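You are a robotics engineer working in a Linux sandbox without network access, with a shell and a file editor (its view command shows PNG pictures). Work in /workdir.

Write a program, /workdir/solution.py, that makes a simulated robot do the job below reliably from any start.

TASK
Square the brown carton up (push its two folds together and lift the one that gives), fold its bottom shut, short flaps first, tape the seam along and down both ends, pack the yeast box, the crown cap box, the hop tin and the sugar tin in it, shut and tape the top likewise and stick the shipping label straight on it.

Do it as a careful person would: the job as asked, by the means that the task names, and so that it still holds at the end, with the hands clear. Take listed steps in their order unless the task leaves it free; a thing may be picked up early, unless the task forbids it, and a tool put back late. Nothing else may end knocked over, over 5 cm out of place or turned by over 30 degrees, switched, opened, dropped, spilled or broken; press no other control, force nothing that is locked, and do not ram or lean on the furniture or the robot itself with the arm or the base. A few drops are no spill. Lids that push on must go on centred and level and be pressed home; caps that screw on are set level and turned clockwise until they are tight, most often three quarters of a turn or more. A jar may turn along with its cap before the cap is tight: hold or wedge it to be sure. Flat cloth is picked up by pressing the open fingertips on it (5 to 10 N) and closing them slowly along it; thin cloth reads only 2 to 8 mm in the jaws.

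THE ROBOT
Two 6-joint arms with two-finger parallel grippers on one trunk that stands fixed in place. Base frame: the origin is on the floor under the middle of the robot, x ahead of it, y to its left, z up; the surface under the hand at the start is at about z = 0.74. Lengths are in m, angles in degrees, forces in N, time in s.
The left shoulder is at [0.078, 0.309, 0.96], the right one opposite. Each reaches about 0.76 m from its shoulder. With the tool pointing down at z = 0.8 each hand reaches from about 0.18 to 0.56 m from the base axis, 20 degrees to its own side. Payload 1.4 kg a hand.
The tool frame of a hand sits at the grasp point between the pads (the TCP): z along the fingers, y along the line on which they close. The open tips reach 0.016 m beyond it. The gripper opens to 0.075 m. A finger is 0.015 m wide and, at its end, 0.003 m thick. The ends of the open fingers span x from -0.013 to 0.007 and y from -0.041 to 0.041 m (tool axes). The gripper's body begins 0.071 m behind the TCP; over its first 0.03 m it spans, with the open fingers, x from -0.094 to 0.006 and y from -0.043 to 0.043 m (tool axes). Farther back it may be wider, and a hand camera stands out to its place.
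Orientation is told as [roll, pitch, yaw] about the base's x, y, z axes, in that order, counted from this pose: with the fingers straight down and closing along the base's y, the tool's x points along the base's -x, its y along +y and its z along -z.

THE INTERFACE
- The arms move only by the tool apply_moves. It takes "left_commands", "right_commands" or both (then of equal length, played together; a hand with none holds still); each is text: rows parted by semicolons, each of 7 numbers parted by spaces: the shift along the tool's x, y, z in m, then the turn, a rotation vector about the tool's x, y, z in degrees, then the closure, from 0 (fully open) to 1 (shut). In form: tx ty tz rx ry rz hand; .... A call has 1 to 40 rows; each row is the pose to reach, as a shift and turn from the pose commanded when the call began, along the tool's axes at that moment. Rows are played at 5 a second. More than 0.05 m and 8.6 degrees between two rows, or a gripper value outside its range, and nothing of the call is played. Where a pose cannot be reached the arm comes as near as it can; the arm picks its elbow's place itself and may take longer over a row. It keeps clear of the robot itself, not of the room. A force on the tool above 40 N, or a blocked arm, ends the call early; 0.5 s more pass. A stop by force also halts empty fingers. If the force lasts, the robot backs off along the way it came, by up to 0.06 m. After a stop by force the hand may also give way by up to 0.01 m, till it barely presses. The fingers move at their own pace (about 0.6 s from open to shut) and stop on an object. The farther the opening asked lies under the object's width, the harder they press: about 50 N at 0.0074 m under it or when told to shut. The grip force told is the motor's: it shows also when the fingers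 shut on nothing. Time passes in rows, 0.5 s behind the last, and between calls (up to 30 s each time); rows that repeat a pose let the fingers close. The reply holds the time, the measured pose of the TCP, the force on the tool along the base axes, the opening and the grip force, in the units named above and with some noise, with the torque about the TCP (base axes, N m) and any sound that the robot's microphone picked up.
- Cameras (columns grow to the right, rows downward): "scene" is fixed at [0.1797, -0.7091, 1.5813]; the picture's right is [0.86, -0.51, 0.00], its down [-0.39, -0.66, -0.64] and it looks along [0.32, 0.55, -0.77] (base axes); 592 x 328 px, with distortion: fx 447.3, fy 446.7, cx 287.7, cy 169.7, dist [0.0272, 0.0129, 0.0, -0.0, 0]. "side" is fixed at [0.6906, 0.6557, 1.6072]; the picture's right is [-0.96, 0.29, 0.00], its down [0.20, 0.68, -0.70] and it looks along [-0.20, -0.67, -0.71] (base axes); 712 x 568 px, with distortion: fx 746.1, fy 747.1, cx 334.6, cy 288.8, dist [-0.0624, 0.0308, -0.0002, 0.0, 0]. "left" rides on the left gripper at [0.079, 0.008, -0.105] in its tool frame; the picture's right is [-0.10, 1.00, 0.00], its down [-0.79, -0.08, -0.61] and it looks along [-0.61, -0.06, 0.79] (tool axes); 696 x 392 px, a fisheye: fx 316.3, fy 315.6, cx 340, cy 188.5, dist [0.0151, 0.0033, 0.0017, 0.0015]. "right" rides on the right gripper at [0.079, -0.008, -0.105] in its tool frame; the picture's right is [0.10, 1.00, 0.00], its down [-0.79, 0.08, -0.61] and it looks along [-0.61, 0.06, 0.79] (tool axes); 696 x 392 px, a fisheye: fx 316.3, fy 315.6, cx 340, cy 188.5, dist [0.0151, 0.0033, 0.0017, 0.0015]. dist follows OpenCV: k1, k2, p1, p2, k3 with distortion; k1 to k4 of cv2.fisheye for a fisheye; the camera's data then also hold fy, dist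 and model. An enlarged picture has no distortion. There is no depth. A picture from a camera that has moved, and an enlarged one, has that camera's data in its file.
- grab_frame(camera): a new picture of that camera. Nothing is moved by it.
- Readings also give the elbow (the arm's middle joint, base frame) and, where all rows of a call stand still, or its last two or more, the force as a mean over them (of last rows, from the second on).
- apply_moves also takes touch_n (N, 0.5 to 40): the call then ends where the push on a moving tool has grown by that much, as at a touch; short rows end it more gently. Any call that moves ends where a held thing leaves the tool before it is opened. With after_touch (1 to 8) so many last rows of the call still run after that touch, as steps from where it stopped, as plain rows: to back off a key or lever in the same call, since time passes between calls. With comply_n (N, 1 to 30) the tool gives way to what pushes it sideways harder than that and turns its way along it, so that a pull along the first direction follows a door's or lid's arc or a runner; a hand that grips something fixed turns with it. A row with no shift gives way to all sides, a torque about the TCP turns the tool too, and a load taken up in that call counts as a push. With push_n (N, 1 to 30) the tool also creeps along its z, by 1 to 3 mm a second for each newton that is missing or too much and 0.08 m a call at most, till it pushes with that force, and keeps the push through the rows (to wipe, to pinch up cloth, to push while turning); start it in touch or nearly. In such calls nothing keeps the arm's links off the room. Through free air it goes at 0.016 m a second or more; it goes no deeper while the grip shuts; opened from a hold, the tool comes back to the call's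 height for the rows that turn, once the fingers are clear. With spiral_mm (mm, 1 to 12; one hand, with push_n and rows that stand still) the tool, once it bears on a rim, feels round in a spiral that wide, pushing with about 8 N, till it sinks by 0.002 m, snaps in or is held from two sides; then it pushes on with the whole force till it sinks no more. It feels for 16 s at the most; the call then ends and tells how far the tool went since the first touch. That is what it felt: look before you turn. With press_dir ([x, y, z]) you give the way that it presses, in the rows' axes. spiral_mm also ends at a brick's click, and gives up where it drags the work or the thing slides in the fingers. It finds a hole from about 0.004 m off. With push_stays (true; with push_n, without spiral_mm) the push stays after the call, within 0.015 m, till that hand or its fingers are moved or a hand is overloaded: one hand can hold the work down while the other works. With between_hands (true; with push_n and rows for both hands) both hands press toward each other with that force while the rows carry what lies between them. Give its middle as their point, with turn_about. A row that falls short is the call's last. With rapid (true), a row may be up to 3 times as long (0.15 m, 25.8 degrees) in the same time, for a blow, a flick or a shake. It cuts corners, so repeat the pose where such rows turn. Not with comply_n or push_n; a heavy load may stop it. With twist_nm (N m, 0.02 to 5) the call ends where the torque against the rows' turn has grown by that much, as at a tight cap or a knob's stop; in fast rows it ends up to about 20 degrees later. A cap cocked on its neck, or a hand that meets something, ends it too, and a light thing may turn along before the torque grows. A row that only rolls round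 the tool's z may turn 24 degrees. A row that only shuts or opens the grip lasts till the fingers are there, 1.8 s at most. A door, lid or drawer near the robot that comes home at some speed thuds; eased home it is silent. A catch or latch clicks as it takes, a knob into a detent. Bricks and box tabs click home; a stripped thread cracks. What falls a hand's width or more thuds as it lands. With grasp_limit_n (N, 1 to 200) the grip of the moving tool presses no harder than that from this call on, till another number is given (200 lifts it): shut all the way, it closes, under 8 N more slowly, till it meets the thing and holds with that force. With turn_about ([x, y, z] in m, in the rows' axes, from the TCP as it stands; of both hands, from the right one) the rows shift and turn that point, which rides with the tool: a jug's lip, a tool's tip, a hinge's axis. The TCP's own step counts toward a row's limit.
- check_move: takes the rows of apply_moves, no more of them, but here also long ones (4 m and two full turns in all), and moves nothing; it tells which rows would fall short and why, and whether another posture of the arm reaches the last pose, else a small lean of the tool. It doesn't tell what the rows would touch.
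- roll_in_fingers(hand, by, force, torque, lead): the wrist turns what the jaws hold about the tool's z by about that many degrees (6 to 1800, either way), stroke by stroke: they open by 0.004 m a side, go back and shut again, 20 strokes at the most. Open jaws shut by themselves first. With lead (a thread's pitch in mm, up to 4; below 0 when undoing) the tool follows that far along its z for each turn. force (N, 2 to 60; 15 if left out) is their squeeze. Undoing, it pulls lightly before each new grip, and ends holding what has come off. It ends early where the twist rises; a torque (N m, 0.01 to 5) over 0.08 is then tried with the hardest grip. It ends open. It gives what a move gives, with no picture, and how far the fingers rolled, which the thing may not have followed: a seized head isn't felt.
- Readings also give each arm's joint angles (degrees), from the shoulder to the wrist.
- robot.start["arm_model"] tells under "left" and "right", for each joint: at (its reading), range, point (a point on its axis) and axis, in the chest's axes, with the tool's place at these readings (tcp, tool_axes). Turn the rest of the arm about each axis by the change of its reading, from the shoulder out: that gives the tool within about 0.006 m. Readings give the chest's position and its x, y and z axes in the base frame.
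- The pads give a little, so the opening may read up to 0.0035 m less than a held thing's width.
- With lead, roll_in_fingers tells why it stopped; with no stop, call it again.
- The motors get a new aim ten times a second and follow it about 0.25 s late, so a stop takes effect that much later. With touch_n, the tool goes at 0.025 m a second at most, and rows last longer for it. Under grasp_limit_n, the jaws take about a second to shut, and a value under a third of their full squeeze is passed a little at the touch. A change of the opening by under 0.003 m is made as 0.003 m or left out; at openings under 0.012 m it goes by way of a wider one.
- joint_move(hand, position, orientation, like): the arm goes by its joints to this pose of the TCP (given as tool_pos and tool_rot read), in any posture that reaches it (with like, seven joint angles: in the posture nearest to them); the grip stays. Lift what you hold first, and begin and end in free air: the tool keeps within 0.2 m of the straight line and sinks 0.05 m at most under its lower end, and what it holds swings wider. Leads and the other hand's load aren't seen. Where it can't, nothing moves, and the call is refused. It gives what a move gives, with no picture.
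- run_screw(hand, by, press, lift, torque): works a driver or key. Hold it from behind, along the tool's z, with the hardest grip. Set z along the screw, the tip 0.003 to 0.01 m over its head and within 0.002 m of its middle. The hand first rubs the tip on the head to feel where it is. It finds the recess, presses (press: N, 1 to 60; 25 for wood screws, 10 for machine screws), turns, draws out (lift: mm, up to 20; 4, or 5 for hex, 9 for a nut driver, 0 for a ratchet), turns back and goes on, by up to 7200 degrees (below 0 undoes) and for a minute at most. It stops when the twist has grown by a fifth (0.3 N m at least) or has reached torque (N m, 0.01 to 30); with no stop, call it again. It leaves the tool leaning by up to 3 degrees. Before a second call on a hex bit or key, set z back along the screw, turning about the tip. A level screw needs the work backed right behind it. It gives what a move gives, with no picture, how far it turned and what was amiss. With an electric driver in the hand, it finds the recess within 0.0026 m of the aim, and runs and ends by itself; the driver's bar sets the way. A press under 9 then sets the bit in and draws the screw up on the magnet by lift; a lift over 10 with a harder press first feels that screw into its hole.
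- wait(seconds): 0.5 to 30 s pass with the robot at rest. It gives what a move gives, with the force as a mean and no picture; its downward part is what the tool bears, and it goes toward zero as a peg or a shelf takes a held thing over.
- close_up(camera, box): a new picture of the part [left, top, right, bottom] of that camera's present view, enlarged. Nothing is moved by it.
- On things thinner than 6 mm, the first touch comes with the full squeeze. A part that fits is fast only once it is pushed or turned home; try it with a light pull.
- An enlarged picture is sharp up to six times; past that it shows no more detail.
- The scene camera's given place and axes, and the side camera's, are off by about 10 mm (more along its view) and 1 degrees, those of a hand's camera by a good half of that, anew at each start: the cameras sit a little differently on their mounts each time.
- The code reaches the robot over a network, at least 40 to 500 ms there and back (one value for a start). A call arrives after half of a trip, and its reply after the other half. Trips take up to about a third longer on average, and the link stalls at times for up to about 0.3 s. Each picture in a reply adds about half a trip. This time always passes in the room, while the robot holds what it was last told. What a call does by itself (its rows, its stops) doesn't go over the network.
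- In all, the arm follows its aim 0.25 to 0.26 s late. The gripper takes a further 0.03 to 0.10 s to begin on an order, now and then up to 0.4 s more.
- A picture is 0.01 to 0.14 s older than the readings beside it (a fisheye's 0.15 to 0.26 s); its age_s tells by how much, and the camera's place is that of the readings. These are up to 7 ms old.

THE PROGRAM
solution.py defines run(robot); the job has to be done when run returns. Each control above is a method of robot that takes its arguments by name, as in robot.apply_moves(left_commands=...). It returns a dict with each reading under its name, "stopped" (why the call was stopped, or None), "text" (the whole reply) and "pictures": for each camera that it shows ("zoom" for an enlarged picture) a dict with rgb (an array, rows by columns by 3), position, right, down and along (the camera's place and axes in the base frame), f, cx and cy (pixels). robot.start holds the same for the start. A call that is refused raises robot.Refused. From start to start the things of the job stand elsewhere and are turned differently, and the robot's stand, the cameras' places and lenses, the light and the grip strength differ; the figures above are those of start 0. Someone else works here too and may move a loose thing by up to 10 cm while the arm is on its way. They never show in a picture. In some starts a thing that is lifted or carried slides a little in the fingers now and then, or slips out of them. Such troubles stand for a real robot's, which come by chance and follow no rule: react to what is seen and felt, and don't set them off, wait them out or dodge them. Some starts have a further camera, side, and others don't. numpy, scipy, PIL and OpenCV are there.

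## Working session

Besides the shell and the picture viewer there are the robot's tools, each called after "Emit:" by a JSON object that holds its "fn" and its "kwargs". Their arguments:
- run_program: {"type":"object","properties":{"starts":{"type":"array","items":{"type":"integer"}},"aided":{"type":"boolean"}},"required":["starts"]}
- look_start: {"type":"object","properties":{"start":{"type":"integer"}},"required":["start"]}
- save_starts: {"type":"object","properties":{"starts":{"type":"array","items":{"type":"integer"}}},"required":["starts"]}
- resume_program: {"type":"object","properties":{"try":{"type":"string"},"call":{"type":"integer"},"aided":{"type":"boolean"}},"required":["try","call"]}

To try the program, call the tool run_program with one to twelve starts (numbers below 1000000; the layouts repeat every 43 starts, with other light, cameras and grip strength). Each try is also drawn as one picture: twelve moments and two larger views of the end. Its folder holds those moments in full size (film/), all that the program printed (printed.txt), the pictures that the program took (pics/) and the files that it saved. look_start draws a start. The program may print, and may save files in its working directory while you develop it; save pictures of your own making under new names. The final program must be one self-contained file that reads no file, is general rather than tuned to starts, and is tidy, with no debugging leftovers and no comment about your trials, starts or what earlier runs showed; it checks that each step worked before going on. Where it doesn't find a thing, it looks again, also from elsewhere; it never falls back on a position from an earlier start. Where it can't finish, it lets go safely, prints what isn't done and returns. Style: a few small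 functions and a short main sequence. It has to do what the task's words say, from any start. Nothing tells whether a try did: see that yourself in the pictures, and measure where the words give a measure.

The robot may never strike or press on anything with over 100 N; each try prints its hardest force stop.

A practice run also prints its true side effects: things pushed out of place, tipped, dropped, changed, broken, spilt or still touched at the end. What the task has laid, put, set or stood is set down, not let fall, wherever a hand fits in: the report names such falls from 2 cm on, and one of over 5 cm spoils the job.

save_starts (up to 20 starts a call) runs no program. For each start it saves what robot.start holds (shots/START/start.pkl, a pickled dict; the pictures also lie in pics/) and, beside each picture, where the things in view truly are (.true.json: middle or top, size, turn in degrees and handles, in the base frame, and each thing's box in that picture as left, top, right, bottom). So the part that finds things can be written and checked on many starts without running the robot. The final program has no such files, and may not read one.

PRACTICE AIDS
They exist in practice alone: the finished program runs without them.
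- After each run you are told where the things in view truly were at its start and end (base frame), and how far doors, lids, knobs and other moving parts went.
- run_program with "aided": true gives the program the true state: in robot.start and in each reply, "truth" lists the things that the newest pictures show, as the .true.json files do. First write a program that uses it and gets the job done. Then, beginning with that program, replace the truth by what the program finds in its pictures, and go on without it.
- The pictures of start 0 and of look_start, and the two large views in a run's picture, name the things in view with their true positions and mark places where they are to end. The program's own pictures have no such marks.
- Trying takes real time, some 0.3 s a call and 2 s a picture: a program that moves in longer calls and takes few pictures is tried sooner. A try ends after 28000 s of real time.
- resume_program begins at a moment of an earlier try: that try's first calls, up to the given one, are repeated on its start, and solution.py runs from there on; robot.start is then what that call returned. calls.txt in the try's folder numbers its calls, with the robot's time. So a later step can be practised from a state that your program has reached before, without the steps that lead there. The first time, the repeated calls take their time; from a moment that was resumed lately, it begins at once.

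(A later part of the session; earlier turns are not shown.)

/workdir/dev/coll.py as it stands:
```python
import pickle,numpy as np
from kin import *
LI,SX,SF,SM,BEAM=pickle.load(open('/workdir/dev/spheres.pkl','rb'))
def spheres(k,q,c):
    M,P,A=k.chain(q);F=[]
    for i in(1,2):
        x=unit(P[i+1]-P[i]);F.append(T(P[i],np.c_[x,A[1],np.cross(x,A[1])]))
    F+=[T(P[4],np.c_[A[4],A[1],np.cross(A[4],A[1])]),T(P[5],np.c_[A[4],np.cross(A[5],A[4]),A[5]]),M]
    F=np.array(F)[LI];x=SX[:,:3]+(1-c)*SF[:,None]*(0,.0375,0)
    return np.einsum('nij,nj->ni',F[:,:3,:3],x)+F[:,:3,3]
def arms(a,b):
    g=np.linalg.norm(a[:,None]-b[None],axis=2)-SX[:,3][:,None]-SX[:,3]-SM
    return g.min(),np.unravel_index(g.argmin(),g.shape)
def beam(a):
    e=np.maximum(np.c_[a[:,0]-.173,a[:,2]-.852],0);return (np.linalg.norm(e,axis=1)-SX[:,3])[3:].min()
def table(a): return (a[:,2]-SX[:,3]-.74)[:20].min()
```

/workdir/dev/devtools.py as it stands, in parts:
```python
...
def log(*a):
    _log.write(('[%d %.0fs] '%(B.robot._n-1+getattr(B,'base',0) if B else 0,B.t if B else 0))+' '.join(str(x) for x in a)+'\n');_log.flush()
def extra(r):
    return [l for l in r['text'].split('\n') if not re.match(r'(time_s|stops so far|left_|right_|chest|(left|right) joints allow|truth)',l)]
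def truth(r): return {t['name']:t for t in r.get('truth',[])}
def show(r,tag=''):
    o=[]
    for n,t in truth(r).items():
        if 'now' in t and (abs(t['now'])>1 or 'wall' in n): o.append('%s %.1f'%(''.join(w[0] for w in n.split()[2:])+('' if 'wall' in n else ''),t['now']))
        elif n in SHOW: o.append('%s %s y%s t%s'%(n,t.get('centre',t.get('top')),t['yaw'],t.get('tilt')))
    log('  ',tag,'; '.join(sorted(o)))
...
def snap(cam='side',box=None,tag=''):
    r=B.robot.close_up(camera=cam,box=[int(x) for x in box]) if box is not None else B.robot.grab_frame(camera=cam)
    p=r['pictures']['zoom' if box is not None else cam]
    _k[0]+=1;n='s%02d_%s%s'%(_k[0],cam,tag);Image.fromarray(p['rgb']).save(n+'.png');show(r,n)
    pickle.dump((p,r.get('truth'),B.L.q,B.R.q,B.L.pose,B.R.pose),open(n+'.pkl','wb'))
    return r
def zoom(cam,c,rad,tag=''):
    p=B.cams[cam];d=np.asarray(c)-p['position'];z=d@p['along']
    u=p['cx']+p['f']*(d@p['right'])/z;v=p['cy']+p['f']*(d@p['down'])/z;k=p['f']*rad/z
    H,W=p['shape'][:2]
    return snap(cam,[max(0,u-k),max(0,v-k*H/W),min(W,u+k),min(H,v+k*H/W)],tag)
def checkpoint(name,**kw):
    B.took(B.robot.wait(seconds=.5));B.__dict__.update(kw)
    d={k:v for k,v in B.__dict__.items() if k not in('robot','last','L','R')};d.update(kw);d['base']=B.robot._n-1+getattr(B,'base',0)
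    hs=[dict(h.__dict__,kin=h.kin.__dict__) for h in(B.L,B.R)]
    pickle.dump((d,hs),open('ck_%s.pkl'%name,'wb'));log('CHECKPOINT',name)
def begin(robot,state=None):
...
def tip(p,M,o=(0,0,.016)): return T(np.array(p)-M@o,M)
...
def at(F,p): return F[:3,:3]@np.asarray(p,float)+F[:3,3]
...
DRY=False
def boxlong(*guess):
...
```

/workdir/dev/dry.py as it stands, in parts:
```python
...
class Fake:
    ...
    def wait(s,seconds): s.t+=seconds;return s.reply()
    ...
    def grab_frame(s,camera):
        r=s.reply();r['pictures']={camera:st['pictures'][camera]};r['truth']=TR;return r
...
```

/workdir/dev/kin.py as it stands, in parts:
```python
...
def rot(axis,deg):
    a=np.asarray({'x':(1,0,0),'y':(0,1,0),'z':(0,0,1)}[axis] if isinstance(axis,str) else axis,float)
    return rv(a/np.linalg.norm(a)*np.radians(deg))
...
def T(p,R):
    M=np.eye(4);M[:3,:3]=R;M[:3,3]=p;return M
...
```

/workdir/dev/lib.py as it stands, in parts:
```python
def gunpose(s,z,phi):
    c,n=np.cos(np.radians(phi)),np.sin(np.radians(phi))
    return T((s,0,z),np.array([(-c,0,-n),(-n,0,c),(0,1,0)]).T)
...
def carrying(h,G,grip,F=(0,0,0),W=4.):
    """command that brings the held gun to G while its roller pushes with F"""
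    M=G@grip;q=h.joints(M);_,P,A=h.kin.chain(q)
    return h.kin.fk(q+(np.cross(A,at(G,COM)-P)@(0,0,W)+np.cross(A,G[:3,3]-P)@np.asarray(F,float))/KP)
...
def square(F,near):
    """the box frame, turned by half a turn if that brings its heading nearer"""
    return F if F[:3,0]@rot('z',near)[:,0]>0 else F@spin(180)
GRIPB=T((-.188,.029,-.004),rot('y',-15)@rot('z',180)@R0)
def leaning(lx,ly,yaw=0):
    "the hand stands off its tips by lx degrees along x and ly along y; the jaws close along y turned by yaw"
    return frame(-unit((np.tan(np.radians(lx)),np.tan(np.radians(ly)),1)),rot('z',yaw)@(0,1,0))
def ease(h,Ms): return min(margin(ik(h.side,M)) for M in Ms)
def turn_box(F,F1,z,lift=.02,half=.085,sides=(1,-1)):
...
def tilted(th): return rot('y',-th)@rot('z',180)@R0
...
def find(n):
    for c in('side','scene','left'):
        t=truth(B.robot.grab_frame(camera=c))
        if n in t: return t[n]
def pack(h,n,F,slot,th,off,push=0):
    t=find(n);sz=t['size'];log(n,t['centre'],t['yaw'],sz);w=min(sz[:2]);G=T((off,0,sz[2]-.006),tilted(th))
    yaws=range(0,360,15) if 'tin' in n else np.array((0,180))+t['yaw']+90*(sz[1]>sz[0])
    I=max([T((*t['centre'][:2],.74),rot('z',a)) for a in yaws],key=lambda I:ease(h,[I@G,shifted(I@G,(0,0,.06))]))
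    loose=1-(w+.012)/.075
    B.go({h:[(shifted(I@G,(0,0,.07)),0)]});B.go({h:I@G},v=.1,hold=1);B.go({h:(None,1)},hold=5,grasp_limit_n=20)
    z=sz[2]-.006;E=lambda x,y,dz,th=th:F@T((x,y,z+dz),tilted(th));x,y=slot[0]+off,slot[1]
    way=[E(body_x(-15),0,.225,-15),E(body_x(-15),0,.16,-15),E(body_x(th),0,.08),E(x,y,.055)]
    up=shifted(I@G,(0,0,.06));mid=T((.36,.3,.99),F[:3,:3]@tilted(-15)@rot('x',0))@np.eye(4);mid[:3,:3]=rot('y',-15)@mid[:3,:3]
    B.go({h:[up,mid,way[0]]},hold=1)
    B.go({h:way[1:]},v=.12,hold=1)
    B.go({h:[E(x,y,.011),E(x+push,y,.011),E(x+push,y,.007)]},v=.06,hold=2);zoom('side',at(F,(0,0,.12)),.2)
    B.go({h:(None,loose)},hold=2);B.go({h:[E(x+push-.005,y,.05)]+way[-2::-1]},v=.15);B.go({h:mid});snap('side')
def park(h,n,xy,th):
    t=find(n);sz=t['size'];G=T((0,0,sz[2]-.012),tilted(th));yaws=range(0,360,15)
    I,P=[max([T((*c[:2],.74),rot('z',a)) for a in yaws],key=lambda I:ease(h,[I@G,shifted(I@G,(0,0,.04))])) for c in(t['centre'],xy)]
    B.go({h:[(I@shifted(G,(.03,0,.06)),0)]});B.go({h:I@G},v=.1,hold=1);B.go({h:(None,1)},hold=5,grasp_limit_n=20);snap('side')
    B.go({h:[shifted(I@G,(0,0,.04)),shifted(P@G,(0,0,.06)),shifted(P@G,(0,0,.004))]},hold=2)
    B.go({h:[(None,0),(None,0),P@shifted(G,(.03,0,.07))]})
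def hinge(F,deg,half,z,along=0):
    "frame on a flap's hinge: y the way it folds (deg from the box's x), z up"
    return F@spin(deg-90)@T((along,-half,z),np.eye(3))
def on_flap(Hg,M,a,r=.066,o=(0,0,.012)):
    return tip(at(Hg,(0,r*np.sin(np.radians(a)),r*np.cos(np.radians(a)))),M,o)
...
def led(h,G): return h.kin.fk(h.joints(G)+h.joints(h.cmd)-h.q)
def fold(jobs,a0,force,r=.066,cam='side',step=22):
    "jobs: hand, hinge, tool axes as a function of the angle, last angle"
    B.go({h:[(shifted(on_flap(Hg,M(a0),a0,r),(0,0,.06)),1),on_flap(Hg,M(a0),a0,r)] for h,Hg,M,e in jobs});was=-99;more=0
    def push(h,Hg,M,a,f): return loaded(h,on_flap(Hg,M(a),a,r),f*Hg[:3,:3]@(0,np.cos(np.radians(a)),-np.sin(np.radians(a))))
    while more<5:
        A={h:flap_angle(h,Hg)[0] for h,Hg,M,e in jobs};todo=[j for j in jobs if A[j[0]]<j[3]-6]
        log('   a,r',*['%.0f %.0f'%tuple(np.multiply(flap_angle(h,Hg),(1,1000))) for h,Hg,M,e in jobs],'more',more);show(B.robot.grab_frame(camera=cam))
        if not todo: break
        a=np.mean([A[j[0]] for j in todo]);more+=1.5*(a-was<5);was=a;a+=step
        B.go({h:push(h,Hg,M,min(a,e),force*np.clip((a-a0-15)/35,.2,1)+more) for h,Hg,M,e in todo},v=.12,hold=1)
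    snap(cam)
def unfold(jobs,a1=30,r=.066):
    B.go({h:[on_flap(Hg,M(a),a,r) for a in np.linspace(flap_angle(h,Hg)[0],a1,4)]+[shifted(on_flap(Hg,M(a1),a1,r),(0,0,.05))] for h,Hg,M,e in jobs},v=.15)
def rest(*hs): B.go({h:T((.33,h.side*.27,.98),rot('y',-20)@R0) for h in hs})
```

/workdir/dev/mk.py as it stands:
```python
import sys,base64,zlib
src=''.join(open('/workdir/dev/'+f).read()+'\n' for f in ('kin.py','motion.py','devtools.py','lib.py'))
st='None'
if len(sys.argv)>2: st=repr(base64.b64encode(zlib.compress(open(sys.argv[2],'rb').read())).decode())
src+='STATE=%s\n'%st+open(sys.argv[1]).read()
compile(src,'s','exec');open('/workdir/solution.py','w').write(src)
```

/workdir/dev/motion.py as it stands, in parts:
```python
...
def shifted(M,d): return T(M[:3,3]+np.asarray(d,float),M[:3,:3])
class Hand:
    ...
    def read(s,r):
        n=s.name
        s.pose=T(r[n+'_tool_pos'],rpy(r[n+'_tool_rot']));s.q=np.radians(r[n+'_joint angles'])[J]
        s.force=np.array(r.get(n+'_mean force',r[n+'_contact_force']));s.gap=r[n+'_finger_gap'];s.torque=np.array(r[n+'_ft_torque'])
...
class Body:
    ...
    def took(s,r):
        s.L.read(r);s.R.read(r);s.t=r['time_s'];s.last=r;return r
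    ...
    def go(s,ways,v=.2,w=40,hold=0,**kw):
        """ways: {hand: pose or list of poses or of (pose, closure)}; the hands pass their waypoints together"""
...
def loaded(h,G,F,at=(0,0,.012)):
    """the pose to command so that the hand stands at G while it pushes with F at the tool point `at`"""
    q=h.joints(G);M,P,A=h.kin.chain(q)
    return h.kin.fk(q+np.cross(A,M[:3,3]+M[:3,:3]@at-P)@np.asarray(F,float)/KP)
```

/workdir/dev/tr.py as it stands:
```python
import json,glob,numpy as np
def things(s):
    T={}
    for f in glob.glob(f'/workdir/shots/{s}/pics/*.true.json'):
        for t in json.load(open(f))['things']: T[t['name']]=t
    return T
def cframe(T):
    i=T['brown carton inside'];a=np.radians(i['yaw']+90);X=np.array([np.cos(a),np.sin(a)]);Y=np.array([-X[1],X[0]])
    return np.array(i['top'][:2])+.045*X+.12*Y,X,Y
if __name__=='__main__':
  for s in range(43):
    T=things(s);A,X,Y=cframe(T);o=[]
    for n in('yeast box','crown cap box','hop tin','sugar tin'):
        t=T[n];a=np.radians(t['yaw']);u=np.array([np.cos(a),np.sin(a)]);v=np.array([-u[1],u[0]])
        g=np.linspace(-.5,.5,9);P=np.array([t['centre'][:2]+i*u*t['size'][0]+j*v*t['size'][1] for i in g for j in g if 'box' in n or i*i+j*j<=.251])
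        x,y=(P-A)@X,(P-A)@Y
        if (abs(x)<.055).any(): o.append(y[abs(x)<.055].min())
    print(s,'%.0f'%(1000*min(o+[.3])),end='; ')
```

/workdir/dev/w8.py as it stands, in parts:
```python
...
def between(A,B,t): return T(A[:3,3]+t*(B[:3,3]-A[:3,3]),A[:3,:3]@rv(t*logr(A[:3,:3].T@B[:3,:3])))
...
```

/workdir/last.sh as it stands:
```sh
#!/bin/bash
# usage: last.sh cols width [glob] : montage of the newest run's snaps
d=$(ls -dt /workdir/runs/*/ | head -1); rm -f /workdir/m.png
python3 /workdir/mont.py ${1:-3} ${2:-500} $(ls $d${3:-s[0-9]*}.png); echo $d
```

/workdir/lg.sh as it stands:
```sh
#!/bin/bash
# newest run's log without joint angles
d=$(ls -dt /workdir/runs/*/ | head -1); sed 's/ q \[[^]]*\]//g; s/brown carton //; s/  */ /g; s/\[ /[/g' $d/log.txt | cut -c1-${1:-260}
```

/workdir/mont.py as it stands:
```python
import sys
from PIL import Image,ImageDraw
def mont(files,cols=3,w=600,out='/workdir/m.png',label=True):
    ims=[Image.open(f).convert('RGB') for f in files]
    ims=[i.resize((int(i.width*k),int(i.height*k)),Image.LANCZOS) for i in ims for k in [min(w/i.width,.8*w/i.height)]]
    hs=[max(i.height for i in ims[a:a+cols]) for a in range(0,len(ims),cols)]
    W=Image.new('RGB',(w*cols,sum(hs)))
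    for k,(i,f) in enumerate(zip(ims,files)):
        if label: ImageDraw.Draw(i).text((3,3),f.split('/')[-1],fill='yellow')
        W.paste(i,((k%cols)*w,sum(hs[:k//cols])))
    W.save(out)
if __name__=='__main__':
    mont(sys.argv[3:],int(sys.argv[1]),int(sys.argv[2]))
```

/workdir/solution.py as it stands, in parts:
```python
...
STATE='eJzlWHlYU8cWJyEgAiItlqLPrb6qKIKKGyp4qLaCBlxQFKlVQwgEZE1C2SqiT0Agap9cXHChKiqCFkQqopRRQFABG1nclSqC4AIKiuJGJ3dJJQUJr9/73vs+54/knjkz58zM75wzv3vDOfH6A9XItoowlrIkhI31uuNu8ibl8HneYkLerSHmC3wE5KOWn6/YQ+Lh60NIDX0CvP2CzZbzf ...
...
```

View /workdir/m.png

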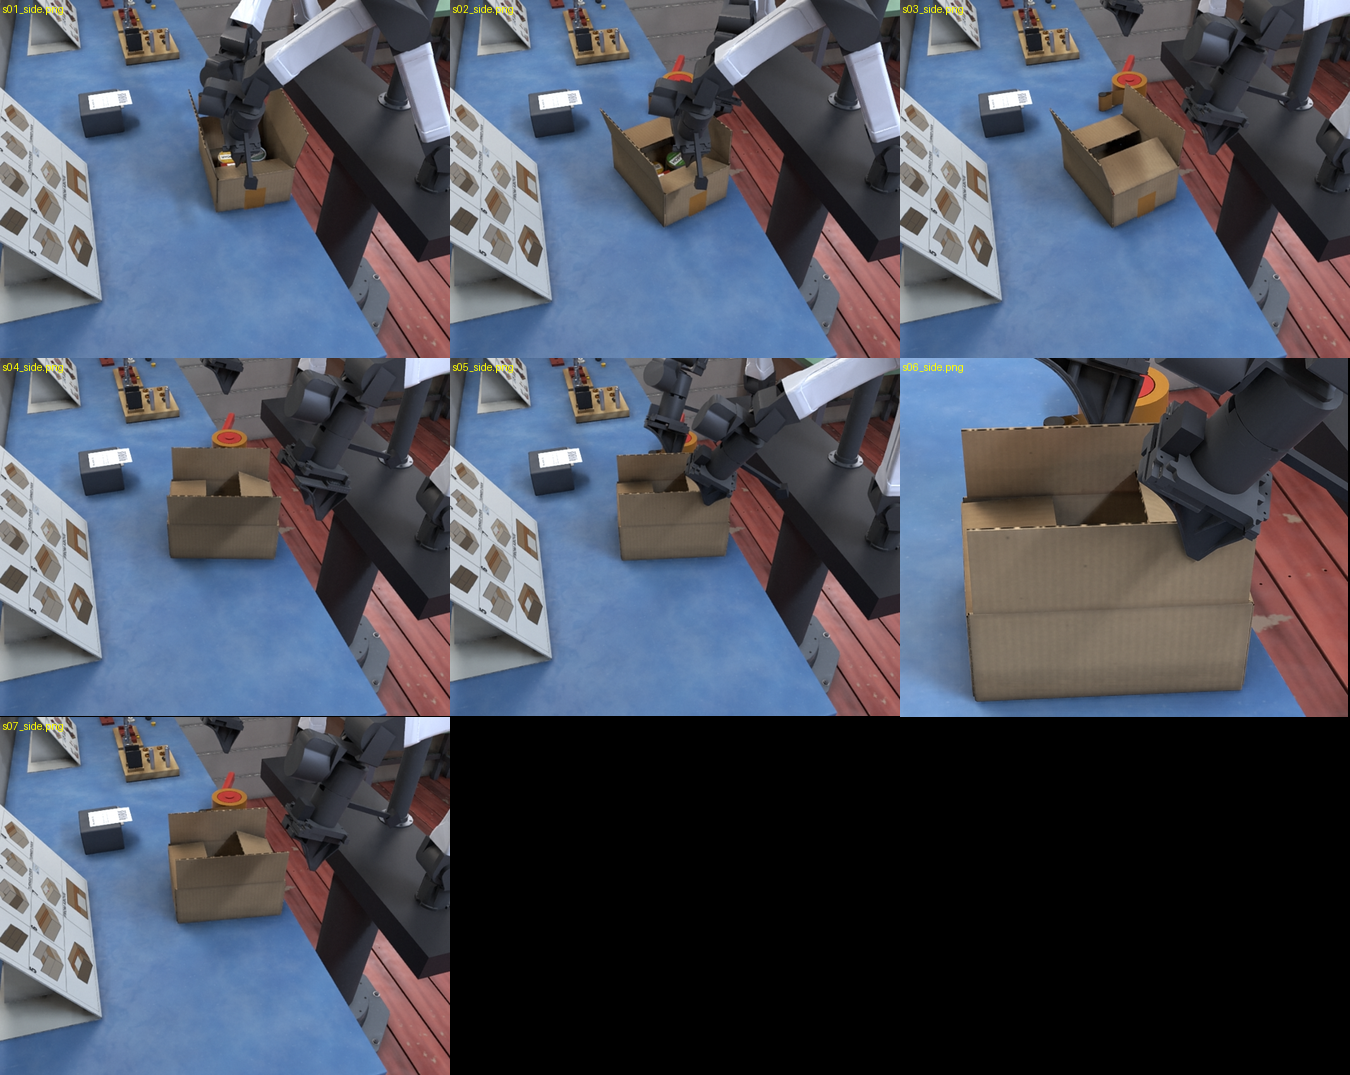

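```bash
cd /workdir/dev
python3 - <<'E'
s=open('lib.py').read()
a=s.index('def pack(');b=s.index('def park(')
s=s[:a]+'''def pack(h,n,F,y,floor):
    t=find(n);sz=t['size'];log(n,t['centre'],t['yaw'],sz);w=min(sz[:2]);G=T((0,0,sz[2]-.006),tilted(0))
    yaws=range(0,360,15) if 'tin' in n else np.array((0,180))+t['yaw']+90*(sz[1]>sz[0])
    I=max([T((*t['centre'][:2],.74),rot('z',a)) for a in yaws],key=lambda I:ease(h,[I@G,shifted(I@G,(0,0,.06))]))
    loose=1-(w+.012)/.075
    B.go({h:[(shifted(I@G,(0,0,.07)),0)]});B.go({h:I@G},v=.1,hold=1);B.go({h:(None,1)},hold=5,grasp_limit_n=20)
    z=sz[2]-.006;E=lambda x,y,dz,th=0:F@T((x,y,z+dz),tilted(th))
    way=[E(-.015,0,.215,-10),E(-.008,0,.17,-5),E(0,y*.5,.10),E(0,y,floor+.045)]
    up=shifted(I@G,(0,0,.06));mid=T((.36,.3,.99),rot('y',-15)@F[:3,:3]@tilted(-15))
    B.go({h:[up,mid,way[0]]},hold=1)
    B.go({h:way[1:]},v=.12,hold=1)
    B.go({h:[E(0,y,floor+.001)]},v=.06,hold=2);zoom('side',at(F,(0,0,.12)),.2)
    B.go({h:(None,loose)},hold=2);B.go({h:way[::-1]},v=.15);B.go({h:mid});show(B.robot.grab_frame(camera='left'))
'''+s[b:]
open('lib.py','w').write(s)
E
cat > e29.py <<'E'
def run(robot):
    B=begin(robot,STATE);L,R=B.L,B.R;H=.1055;SHOW[:]=['yeast box','crown cap box','hop tin','sugar tin']
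    park(L,'hop tin',(.52,.42),-45)
    for n,y,floor in(('yeast box',.033,.007),('crown cap box',-.033,.007),('hop tin',.033,.037),('sugar tin',-.033,.047)):
        F=square(boxlong(.392,.037,89),90);pack(L,n,F,y,floor)
    checkpoint('a')
    F=square(boxlong(.383,.036,85),90)
    jobs=[(h,hinge(F,90+90*h.side,.122,.0995),lambda a,h=h:F[:3,:3]@leaning(h.side*np.interp(a,(100,150),(32,22)),0,180*(h is L)),152) for h in(L,R)]
    fold(jobs,-16,4.5);B.took(robot.wait(seconds=8));unfold(jobs,45);rest(L,R);snap('side');SHOW[:]=[]
    F=square(boxlong(.383,.036,85),90)
    turn_box(F,T((.44,.03,.74),rot('z',167)),.168,.002,.098);rest(L,R)
    F=square(boxlong(.43,.03,165),165);snap('side')
    checkpoint('b')
    jobs=[(L,hinge(F,90,.087,H-.002,.05),lambda a:F[:3,:3]@leaning(30,-25,180),90),(R,hinge(F,-90,.087,H-.002,0),lambda a:F[:3,:3]@leaning(15,38,180),90)]
    fold(jobs,-30,7);B.took(robot.wait(seconds=8));zoom('side',at(F,(0,0,.1)),.2);unfold(jobs,20);rest(L,R);snap('side');boxlong(.43,.03,165)
    checkpoint('c')
E
python3 mk.py e29.py ../runs/050_start12/ck_a.pkl && python3 dry.py 12 2>&1 | tail -20
```

```text
call 35 left SHORT 0.2165259792345751 24 24 [   2.   68.   33.   75.   87. -118.] [0.682 0.282 0.844]
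call 36 left SHORT 0.21744283604965933 2 5 [   3.   73.   30.   75.   89. -118.] [0.682 0.282 0.809]
call 37 left SHORT 0.2161470569721944 2 6 [   3.   77.   28.   73.   89. -118.] [0.682 0.282 0.774]
call 38 left SHORT 0.2191250543429585 2 40 [   3.   73.   25.   79.   89. -118.] [0.682 0.282 0.834]
dry ok: 100 calls, 187 s
```

Emit:
{"fn": "resume_program", "kwargs": {"try": "050_start12", "call": 260, "aided": true}}

```text
start 12: the program ran to its end; ended at 754 s after 122 calls; force stops 1, the hardest at 40 N; side effects: none; picture: runs/053_start12/film.png
truly, at the start (base frame, m): brown carton middle [0.48, 0.075, 0.742], turned -90.0 degrees; yeast box middle [0.378, 0.305, 0.755], turned -171.0 degrees; brown carton inside top [0.435, 0.075, 0.828], turned -90.0 degrees; crown cap box middle [0.385, 0.469, 0.76], turned -155.0 degrees; hop tin middle [0.682, 0.282, 0.76], turned -85.0 degrees; sugar tin middle [0.568, 0.294, 0.759], turned 86.0 degrees; shipping label middle [0.665, -0.28, 0.815], turned -90.0 degrees; brown carton back bottom flap middle [0.386, -0.095, 0.752], turned to 0.0 degrees (shut 90.0, open 0.0); brown carton right bottom flap middle [0.39, -0.13, 0.745], turned to -0.0 degrees (shut 90.0, open 0.0); brown carton front bottom flap middle [0.386, 0.075, 0.742], turned to 0.0 degrees (shut 90.0, open 0.0); brown carton left bottom flap middle [0.39, 0.11, 0.749], turned to 0.0 degrees (shut 90.0, open 0.0); brown carton back wall middle [0.48, -0.095, 0.752], turned to 178.0 degrees (shut 90.0, open 0.0); brown carton left wall middle [0.48, 0.11, 0.749], turned to 2.0 degrees (shut 90.0, open 0.0); brown carton right wall middle [0.48, -0.13, 0.745], turned to 2.0 degrees (shut 90.0, open 0.0); brown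 carton back top flap middle [0.574, -0.095, 0.752], turned to 0.0 degrees (shut 90.0, open 0.0); brown carton left top flap middle [0.57, 0.11, 0.749], turned to 0.0 degrees (shut 90.0, open 0.0)
truly, at the end (base frame, m): brown carton middle [0.42, 0.176, 0.792], turned 11.0 degrees; hop tin middle [0.45, 0.058, 0.797], turned -150.0 degrees; shipping label middle [0.665, -0.28, 0.815], turned -90.0 degrees; brown carton front top flap middle [0.426, 0.144, 0.871], turned to 50.0 degrees (shut 90.0, open 0.0); red tape gun middle [0.291, -0.371, 0.769], turned 62.0 degrees; brown carton left top flap middle [0.362, 0.078, 0.835], turned to 95.4 degrees (shut 90.0, open 0.0); brown carton left wall middle [0.32, 0.068, 0.792], turned to 87.7 degrees (shut 90.0, open 0.0); brown carton right top flap middle [0.518, 0.105, 0.834], turned to 96.3 degrees (shut 90.0, open 0.0); brown carton front bottom flap middle [0.428, 0.134, 0.742], turned to 90.0 degrees (shut 90.0, open 0.0); brown carton back top flap middle [0.459, 0.009, 0.886], turned to 2.7 degrees (shut 90.0, open 0.0); brown carton right wall middle [0.559, 0.115, 0.792], turned to 87.7 degrees (shut 90.0, open 0.0); brown carton back wall middle [0.46, 0.007, 0.792], turned to 92.3 degrees (shut 90.0, open 0.0); label feeder middle [0.691, -0.28, 0.777], turned -90.0 degrees; spacer tube middle [0.43, -0.645, 0.805], turned -90.0 degrees; spacer tube middle [0.485, -0.645, 0.805], turned -90.0 degrees
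truly, parts that move: brown carton back bottom flap turns from 90 (shut) to 0 (open) degrees: 0 at the start, 0 to 90.1 on the way, 90 at the end; brown carton right bottom flap turns from 90 (shut) to 0 (open) degrees: -0 at the start, -0 to 89.8 on the way, 89.8 at the end; brown carton front bottom flap turns from 90 (shut) to 0 (open) degrees: 0 at the start, 0 to 90.1 on the way, 90 at the end; brown carton left bottom flap turns from 90 (shut) to 0 (open) degrees: 0 at the start, 0 to 89.8 on the way, 89.8 at the end; brown carton back wall turns from 90 (shut) to 0 (open) degrees: 178 at the start, 92.3 to 178 on the way, 92.3 at the end; brown carton left wall turns from 90 (shut) to 0 (open) degrees: 2 at the start, 2 to 87.7 on the way, 87.7 at the end; brown carton right wall turns from 90 (shut) to 0 (open) degrees: 2 at the start, 2 to 87.7 on the way, 87.7 at the end; brown carton back top flap turns from 90 (shut) to 0 (open) degrees: 0 at the start, -31.4 to 18.6 on the way, 2.7 at the end
```

```bash
cd /workdir; cat > lg2.sh <<'E'
#!/bin/bash
/workdir/lg.sh 400 | sed -E 's/[lrfb]bf [0-9.]+; //g; s/[lrb]w [0-9.]+;? ?//g' | grep -v '\] play' | tr '\n' ' ' | sed -E 's/\[[0-9]+ [0-9]+s\]/|/g; s/ +/ /g'; echo
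E
chmod +x lg2.sh; ./lg2.sh | tail -c 2600; ./last.sh 4 380
```

```text
0.034, 0.762] y84.0 t0 | a,r 70 61 70 51 more 0.0 | btf -13.7; crown cap box [0.414, 0.028, 0.767] y84.0 t0; ftf -15.8; hop tin [0.35, 0.034, 0.797] y104.0 t0; ltf 75.1; rtf 82.1; sugar tin [0.414, 0.028, 0.806] y-115.0 t0; yeast box [0.349, 0.034, 0.762] y84.0 t0 | a,r 93 59 93 62 more 0.0 | btf -13.6; crown cap box [0.414, 0.028, 0.767] y84.0 t0; ftf -15.8; hop tin [0.35, 0.034, 0.797] y104.0 t0; ltf 100.2; rtf 107.3; sugar tin [0.414, 0.028, 0.806] y-115.0 t0; yeast box [0.349, 0.034, 0.762] y84.0 t0 | a,r 117 63 119 64 more 0.0 | crown cap box [0.414, 0.028, 0.767] y84.0 t0; ftf -15.8; hop tin [0.35, 0.034, 0.797] y104.0 t0; ltf 123.9; rtf 132.7; sugar tin [0.414, 0.028, 0.806] y-115.0 t0; yeast box [0.349, 0.034, 0.762] y84.0 t0 | a,r 144 65 146 66 more 0.0 | crown cap box [0.414, 0.028, 0.767] y84.0 t0; hop tin [0.35, 0.034, 0.797] y104.0 t0; ltf 148.9; rtf 157.6; sugar tin [0.414, 0.028, 0.806] y-115.0 t0; yeast box [0.349, 0.034, 0.762] y84.0 t0 | a,r 153 64 146 66 more 0.0 | crown cap box [0.414, 0.028, 0.767] y84.0 t0; hop tin [0.35, 0.035, 0.797] y103.0 t0; ltf 157.0; rtf 157.8; sugar tin [0.414, 0.028, 0.806] y-115.0 t0; yeast box [0.349, 0.034, 0.762] y84.0 t0 | s06_side crown cap box [0.414, 0.028, 0.767] y84.0 t0; hop tin [0.35, 0.035, 0.797] y103.0 t0; ltf 157.0; rtf 157.8; sugar tin [0.414, 0.028, 0.806] y-115.0 t0; yeast box [0.349, 0.034, 0.762] y84.0 t0 | s07_side btf -13.6; crown cap box [0.414, 0.028, 0.767] y84.0 t0; ftf -15.8; hop tin [0.35, 0.035, 0.797] y103.0 t0; ltf 95.6; rtf 96.5; sugar tin [0.414, 0.028, 0.806] y-115.0 t0; yeast box [0.349, 0.034, 0.762] y84.0 t0 | box [0.384 0.034 0.74 ] 84.0 | turn 43.050179750070434 ('left', 1, 180, 40) | box [0.415 0.028 0.74 ] 164.0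 | s08_side btf -8.8; ftf -15.7; ltf 95.5; rtf 96.4 | CHECKPOINT b | a,r -23 91 -24 86 more 0 | btf -8.8; ftf -15.8; ltf 95.5; rtf 96.4; | a,r 9 89 -0 74 more 0.0 | btf 6.3; ftf 8.2; ltf 95.5; rtf 96.4; | a,r 34 85 24 67 more 0.0 | btf 18.6; ftf 39.1; ltf 95.5; rtf 96.4; | a,r 56 69 51 56 more 0.0 | btf 7.2; ftf 67.3; ltf 95.5; rtf 96.3 | a,r 83 61 78 53 more 0.0 | btf 2.8; ftf 88.9; ltf 95.4; rtf 96.3 | a,r 86 60 80 52 more 0.0 | btf 2.8; ftf 90.4; ltf 95.5; rtf 96.3 | a,r 86 60 80 52 more 1.5 | btf 2.8; ftf 90.4; ltf 95.5; rtf 96.3 | a,r 86 60 81 51 more 3.0 | btf 2.8; ftf 90.4; ltf 95.5; rtf 96.3 | a,r 86 60 81 51 more 4.5 | btf 2.8; ftf 90.4; ltf 95.5; rtf 96.3 | s09_side btf 2.8; ftf 90.4; ltf 95.5; rtf 96.3 | s10_side btf 2.8; ftf 90.4; ltf 95.5; rtf 96.3; | s11_side btf 2.7; ftf 50.0; ltf 95.4; rtf 96.3; | box [0.44 0.091 0.74 ] -169.0 | CHECKPOINT c 
/workdir/runs/053_start12/
```

```bash
cd /workdir; ./lg.sh 330 | awk -F'[][ ]' '$2>=345' | grep play;./lg.sh 330 | grep -n -i stop
```

```text
[345 702s] play 13 l [0.331 0.27 0.98 ] err [1. -1. 0.] 0.4deg F [3.1 -0.5 2.9] gap 0.0 r [0.333 -0.269 0.98 ] err [3. 0. -1.] 0.6deg F [0.8 0.2 -1.2] gap 0.0
[348 707s] play 15 l [0.289 0.074 0.922] err [-1. 0. 1.] 0.1deg F [2.1 0.5 1.4] gap 0.0447
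[349 711s] play 3 l [0.292 0.074 0.921] err [2. -1. 0.] 0.9deg F [0.6 0.4 0.5] gap 0.003
[350 715s] play 19 l [0.387 -0.054 0.923] err [-2. 4. 2.] 1.8deg F [-2.8 5.9 -1.1] gap 0.003
[351 717s] play 3 l [0.39 -0.057 0.955] err [1. 1. -6.] 0.6deg F [-4.9 7. -2.8] gap 0.045
[352 720s] play 9 l [0.332 0.272 0.98 ] err [1. 1. -1.] 0.6deg F [1.9 -1.3 0.8] gap 0.045 r [0.333 -0.269 0.98 ] err [2. 0. -1.] 0.6deg F [0.9 -0.4 0. ] gap 0.0
[356 724s] play 7 l [0.397 0.166 0.936] err [0. 0. 0.] 0.0deg F [1.4 -0.2 2.5] gap 0.0132 r [0.378 -0.095 0.932] err [0. 0. 0.] 0.0deg F [-1.7 -0.4 -2.1] gap 0.0 stopped in row 7 (left hand): the force on the tool passed its limit at 40 N (the readings are from after the stop); the commanded pose is now the measured one
[358 726s] play 3 l [0.391 0.117 0.94 ] err [7. -7. 18.] 3.5deg F [0.7 0.7 7.7] gap 0.0 r [0.388 -0.062 0.926] err [-2. -9. -1.] 1.5deg F [-2.6 -3.5 0.2] gap 0.0
[360 727s] play 3 l [0.376 0.086 0.923] err [15. -1. 15.] 4.2deg F [1.6 2.5 4.7] gap 0.0 r [0.4 -0.037 0.913] err [4. -19. -2.] 3.8deg F [-2.5 -5.9 2.4] gap 0.0
[362 729s] play 3 l [0.367 0.078 0.891] err [14. 0. 11.] 3.3deg F [-0.4 2.3 3.7] gap 0.0 r [0.406 -0.022 0.888] err [13. -12. 7.] 3.5deg F [0.6 -4.9 1.7] gap 0.0
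[364 731s] play 3 l [0.364 0.075 0.861] err [16. -5. 13.] 4.1deg F [0.7 1. 3.3] gap 0.0 r [0.409 -0.014 0.864] err [21. -2. 23.] 4.9deg F [-0.2 -3.5 7.8] gap 0.0
[366 732s] play 2 l [0.365 0.076 0.857] err [16. -10. 29.] 4.9deg F [-1. 2.5 15.1] gap 0.0 r [0.409 -0.015 0.862] err [24. 4. 43.] 6.8deg F [-1.5 -7.8 17.1] gap 0.0
[368 734s] play 2 r [0.409 -0.015 0.862] err [29. 8. 49.] 8.5deg F [-2. -8.7 16.9] gap 0.0
[370 735s] play 2 r [0.409 -0.015 0.861] err [34. 12. 56.] 10.0deg F [-2.4 -8.1 17.4] gap 0.0
[372 737s] play 2 r [0.409 -0.015 0.861] err [39. 17. 61.] 11.7deg F [-4.2 -8.7 18.3] gap 0.0
[374 738s] play 2 r [0.409 -0.015 0.86 ] err [45. 22. 67.] 13.2deg F [-3.4 -9.5 19.9] gap 0.0
[378 750s] play 8 l [0.379 0.111 0.961] err [-3. 1. -4.] 0.3deg F [-2. 0.4 -3.4] gap 0.0 r [0.393 -0.04 0.963] err [-1. 0. -3.] 0.3deg F [-0.2 0.1 -2.2] gap 0.0
[379 752s] play 6 l [0.332 0.268 0.98 ] err [2. -3. -1.] 0.6deg F [2.8 -1.6 1.4] gap 0.0 r [0.33 -0.268 0.981] err [0. 2. 1.] 0.5deg F [5.4 2.2 4.3] gap 0.0
106:[356 724s] play 7 l [0.397 0.166 0.936] err [0. 0. 0.] 0.0deg F [1.4 -0.2 2.5] gap 0.0132 r [0.378 -0.095 0.932] err [0. 0. 0.] 0.0deg F [-1.7 -0.4 -2.1] gap 0.0 stopped in row 7 (left hand): the force on the tool passed its limit at 40 N (the readings are from after the stop); the commanded pose is now the measured one
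```

View /workdir/m.png

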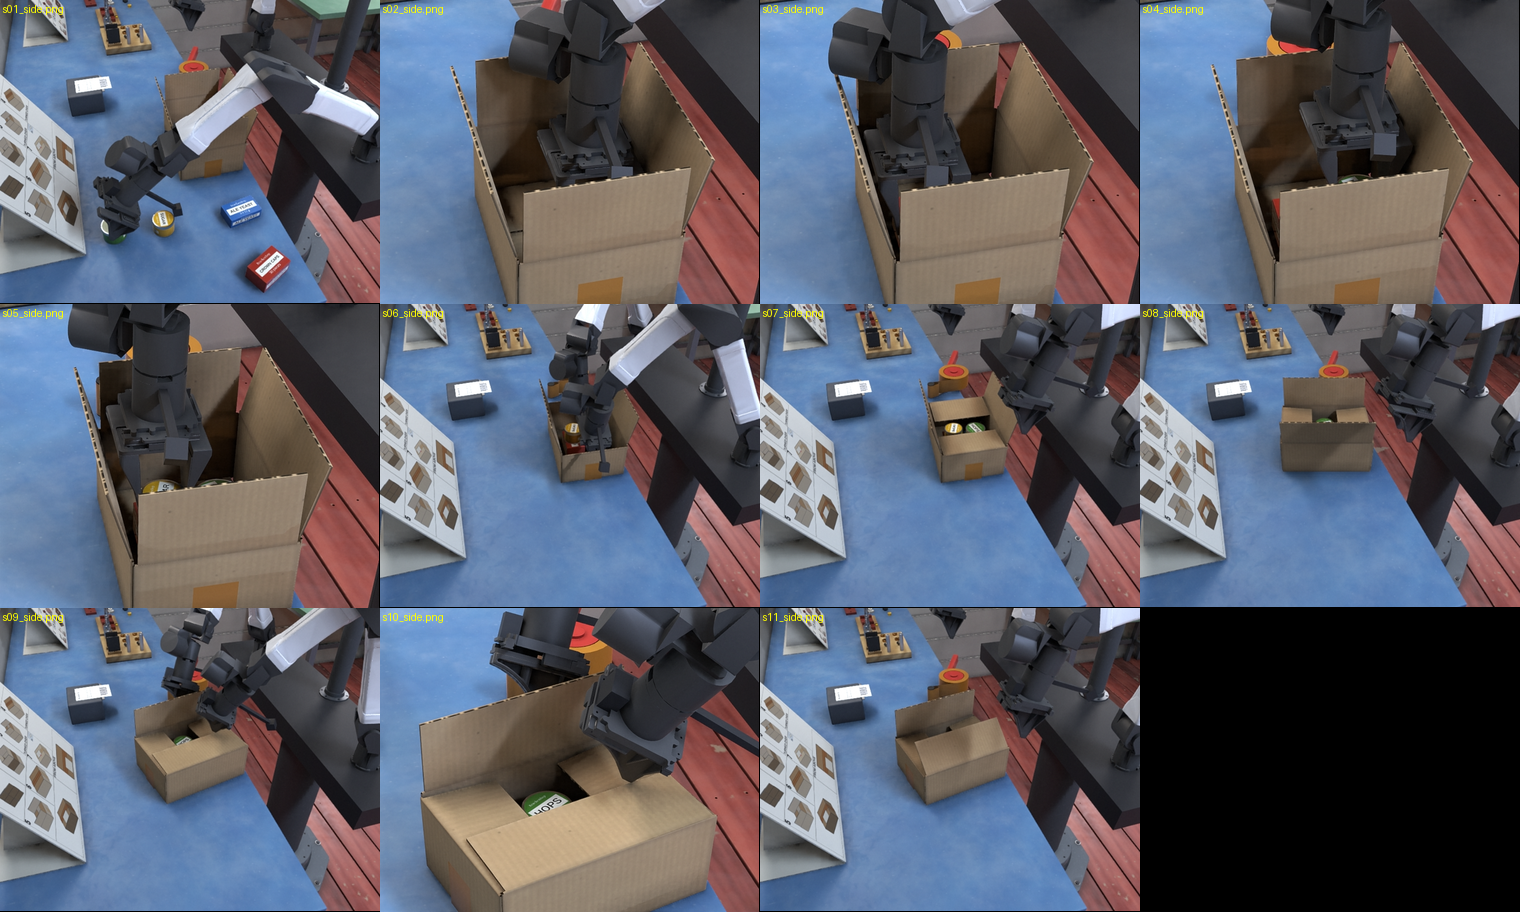

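```bash
cd /workdir/dev; grep CHECKP ../runs/053_start12/log.txt
python3 - <<'E'
s=open('lib.py').read()
s=s.replace("""    B.go({h:[(shifted(on_flap(Hg,M(a0),a0,r),(0,0,.06)),1),on_flap(Hg,M(a0),a0,r)] for h,Hg,M,e in jobs});was=-99;more=0
""","""    B.go({h:(None,1) for h,*_ in jobs},grasp_limit_n=200);was=-99;more=0
    B.go({h:[shifted(on_flap(Hg,M(a0),a0,r),Hg[:3,:3]@d) for d in((0,-out,.05),(0,-out,0),(0,0,0))] for h,Hg,M,e in jobs})
""").replace("def fold(jobs,a0,force,r=.066,cam='side',step=22):","def fold(jobs,a0,force,r=.066,cam='side',step=22,out=.02):")
s+='''def gunframe(*guess):
    t=None if DRY else find('red tape gun')
    x,y,a=guess if t is None else(*t['centre'][:2],t['yaw']);return T((x,y,.769),rot('z',a))@T((.141,-.046,0),np.eye(3))
def take_gun(G):
    R=B.R;B.go({R:[(shifted(G@GRIPB,(0,0,.1)),.2),shifted(G@GRIPB,(0,0,.03))]});B.go({R:G@GRIPB},v=.06,hold=1)
    B.go({R:(None,1)},hold=3,grasp_limit_n=200)
    B.go({R:[carrying(R,shifted(G,(0,0,z)),GRIPB) for z in(.01,.1)]},v=.08,hold=1)
def lay_gun(G):
    R=B.R;B.go({R:[carrying(R,shifted(G,(0,0,z)),GRIPB) for z in(.1,.02)]},hold=1)
    B.go({R:[carrying(R,G,GRIPB),G@GRIPB]},v=.05,hold=1)
    B.go({R:[(None,.3),(None,.3),shifted(G@GRIPB,(0,0,.1))]})
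def tape(F,H,G):
    L,R=B.L,B.R
    def press(z,f): return loaded(L,F@tip((.075,0,H+z),leaning(35,0,180)),(0,0,-f))
    def gun(s,z,phi,fs=0,fz=0): return carrying(R,F@gunpose(s,z,phi),GRIPB,F[:3,:3]@(fs,0,fz))
    def step(way,c=None,v=.05):
        B.go({R:[gun(*a) for a in way]},v=v,hold=2);G=np.linalg.inv(F)@R.pose@np.linalg.inv(GRIPB)
        t=truth(zoom('side',at(F,c),.11) if c else B.robot.grab_frame(camera='side')).get('red tape gun')
        log('roller',G[:3,3],'phi %.0f'%np.degrees(np.arctan2(-G[2,0],-G[0,0])),'true',t and at(np.linalg.inv(F),t['centre'])+G[:3,:3]@(.141,-.046,0),*extra(B.last))
    B.go({L:[(press(.09,0),.05),press(.055,0)]},hold=1);snap('left')
    B.go({L:[(press(.04,4),.05),(press(.028,12),.25),(press(.014,14),.38),(press(0,17),.45)]},v=.05,hold=2)
    B.go({R:[carrying(R,T((.45,-.22,.92),between(G,F@gunpose(0,0,85),.5)[:3,:3]),GRIPB),shifted(gun(-.17,H+.01,85),(0,-.1,.02)),gun(-.165,H,85),gun(-.16,H-.05,85)]},hold=2);snap('left');snap('right')
    checkpoint('t0',F=F)
    step([(-.1365,H-.05,85,0,0),(-.1365,H-.05,85,10,0)],(-.11,0,H))
    step([(-.1365,H-.02,85,9,2),(-.1365,H-.005,82,7,3),(-.136,H+.015,80,0,4)])
    step([(-.125,H+.02,78,1,2),(-.105,H+.02,78,2,0),(-.105,H+.0125,78,1,-8)])
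    step([(-.05,H+.0125,80,3,-8)],(-.08,0,H));snap('left')
    P=tip((.02,-.062,H),leaning(10,-42,90),(.003,0,.016))
    B.go({L:[L.pose,shifted(L.pose,(-.015,.01,.015))]},v=.05)
    B.go({L:[(F@shifted(P,(.03,-.03,.025)),0),F@shifted(P,(0,0,.015)),F@P,loaded(L,F@P,(0,0,-9))]},v=.1,hold=1);snap('side')
    step([(.05,H+.0125,55,1,-8),(.105,H+.0125,42,1,-8)],v=.06)
    B.go({L:loaded(L,F@P,(0,0,-18))});c=(.1,0,H-.01)
    checkpoint('t1',F=F)
    step([(.11,H+.0125,40,0,0),(.145,H+.012,38),(.145,H-.015,38)],v=.08)
    step([(.1365,H-.015,38,-10,0),(.1365,H-.055,38,-10,-1)],c,v=.06)
    step([(.1365,H-.07,60,-8,-3)],c)
    step([(.15,H-.06,50,0,0),(.18,H+.04,55,0,0)],c,v=.1)
    B.go({L:[L.pose,shifted(L.pose,(0,.02,.04))]});snap('side')
    B.go({R:[carrying(R,g,GRIPB) for g in(F@T((0,.16,0),np.eye(3))@gunpose(.1,H+.06,55),T((.42,-.22,.95),between(G,F@gunpose(0,0,55),.5)[:3,:3]))]})
'''
open('lib.py','w').write(s)
E
cat > e30.py <<'E'
def run(robot):
    B=begin(robot,STATE);L,R=B.L,B.R;H=.1055;SHOW[:]=[]
    F=square(boxlong(.415,.028,164),165)
    jobs=[(L,hinge(F,90,.087,H-.002,0),lambda a:F[:3,:3]@leaning(20,-32,180),86),(R,hinge(F,-90,.087,H-.002,0),lambda a:F[:3,:3]@leaning(15,35,180),86)]
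    log([[round(ease(h,[on_flap(Hg,M(a),a)])) for a in(-40,0,90)] for h,Hg,M,e in jobs])
    fold(jobs,-22,7);B.took(robot.wait(seconds=8));unfold(jobs,20);rest(L,R);snap('side')
    G=gunframe(.291,-.371,62);take_gun(G)
    F=square(boxlong(.415,.028,164),165)
    tape(F,H,G);lay_gun(G);rest(R)
    F=square(boxlong(.415,.028,164),165)
    B.go({L:[(F@tip((.14,-.03,H+.06),leaning(30,-10,180)),0)]},hold=1);snap('left');rest(L);snap('side')
    checkpoint('c')
E
python3 mk.py e30.py ../runs/053_start12/ck_b.pkl && python3 dry.py 12 2>&1 | tail -20;  grep -v play /tmp/dry/log.txt | grep -E '\] \['
```

```text
[320 669s] CHECKPOINT a
[355 722s] CHECKPOINT b
[382 754s] CHECKPOINT c
dry ok: 66 calls, 115 s
[356 0s] [[43, 44, 50], [51, 59, 64]]
```

Emit:
{"fn": "resume_program", "kwargs": {"try": "053_start12", "call": 355, "aided": true}}

```text
start 12: the program ran to its end; ended at 865 s after 83 calls; force stops 0; side effects: none; picture: runs/054_start12/film.png
truly, at the start (base frame, m): brown carton middle [0.48, 0.075, 0.742], turned -90.0 degrees; yeast box middle [0.378, 0.305, 0.755], turned -171.0 degrees; brown carton inside top [0.435, 0.075, 0.828], turned -90.0 degrees; crown cap box middle [0.385, 0.469, 0.76], turned -155.0 degrees; hop tin middle [0.682, 0.282, 0.76], turned -85.0 degrees; sugar tin middle [0.568, 0.294, 0.759], turned 86.0 degrees; shipping label middle [0.665, -0.28, 0.815], turned -90.0 degrees; brown carton back bottom flap middle [0.386, -0.095, 0.752], turned to 0.0 degrees (shut 90.0, open 0.0); brown carton right bottom flap middle [0.39, -0.13, 0.745], turned to -0.0 degrees (shut 90.0, open 0.0); brown carton front bottom flap middle [0.386, 0.075, 0.742], turned to 0.0 degrees (shut 90.0, open 0.0); brown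 carton left bottom flap middle [0.39, 0.11, 0.749], turned to 0.0 degrees (shut 90.0, open 0.0); brown carton back wall middle [0.48, -0.095, 0.752], turned to 178.0 degrees (shut 90.0, open 0.0); brown carton left wall middle [0.48, 0.11, 0.749], turned to 2.0 degrees (shut 90.0, open 0.0); brown carton right wall middle [0.48, -0.13, 0.745], turned to 2.0 degrees (shut 90.0, open 0.0); brown carton back top flap middle [0.574, -0.095, 0.752], turned to 0.0 degrees (shut 90.0, open 0.0); brown carton left top flap middle [0.57, 0.11, 0.749], turned to 0.0 degrees (shut 90.0, open 0.0)
truly, at the end (base frame, m): brown carton middle [0.454, 0.105, 0.792], turned -15.0 degrees; shipping label middle [0.665, -0.28, 0.815], turned -90.0 degrees; red tape gun middle [0.292, -0.37, 0.769], turned 64.0 degrees; brown carton left top flap middle [0.359, 0.042, 0.835], turned to 95.4 degrees (shut 90.0, open 0.0); brown carton front top flap middle [0.443, 0.064, 0.843], turned to 90.4 degrees (shut 90.0, open 0.0); brown carton left wall middle [0.317, 0.051, 0.792], turned to 87.7 degrees (shut 90.0, open 0.0); brown carton back wall middle [0.416, -0.064, 0.792], turned to 92.3 degrees (shut 90.0, open 0.0); brown carton back top flap middle [0.427, -0.022, 0.843], turned to 90.1 degrees (shut 90.0, open 0.0); brown carton front bottom flap middle [0.443, 0.064, 0.742], turned to 90.0 degrees (shut 90.0, open 0.0); brown carton right top flap middle [0.511, -0.001, 0.834], turned to 96.3 degrees (shut 90.0, open 0.0); brown carton right wall middle [0.553, -0.01, 0.792], turned to 87.7 degrees (shut 90.0, open 0.0); label feeder middle [0.691, -0.28, 0.777], turned -90.0 degrees; spacer tube middle [0.43, -0.645, 0.805], turned -90.0 degrees; spacer tube middle [0.485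, -0.645, 0.805], turned -90.0 degrees
truly, parts that move: brown carton back bottom flap turns from 90 (shut) to 0 (open) degrees: 0 at the start, 0 to 90 on the way, 90 at the end; brown carton right bottom flap turns from 90 (shut) to 0 (open) degrees: -0 at the start, -0 to 89.8 on the way, 89.8 at the end; brown carton front bottom flap turns from 90 (shut) to 0 (open) degrees: 0 at the start, 0 to 90 on the way, 90 at the end; brown carton left bottom flap turns from 90 (shut) to 0 (open) degrees: 0 at the start, 0 to 89.8 on the way, 89.8 at the end; brown carton back wall turns from 90 (shut) to 0 (open) degrees: 178 at the start, 92.2 to 178 on the way, 92.3 at the end; brown carton left wall turns from 90 (shut) to 0 (open) degrees: 2 at the start, 2 to 87.8 on the way, 87.7 at the end; brown carton right wall turns from 90 (shut) to 0 (open) degrees: 2 at the start, 2 to 87.8 on the way, 87.7 at the end; brown carton back top flap turns from 90 (shut) to 0 (open) degrees: 0 at the start, -13.7 to 90.4 on the way, 90.1 at the end
```

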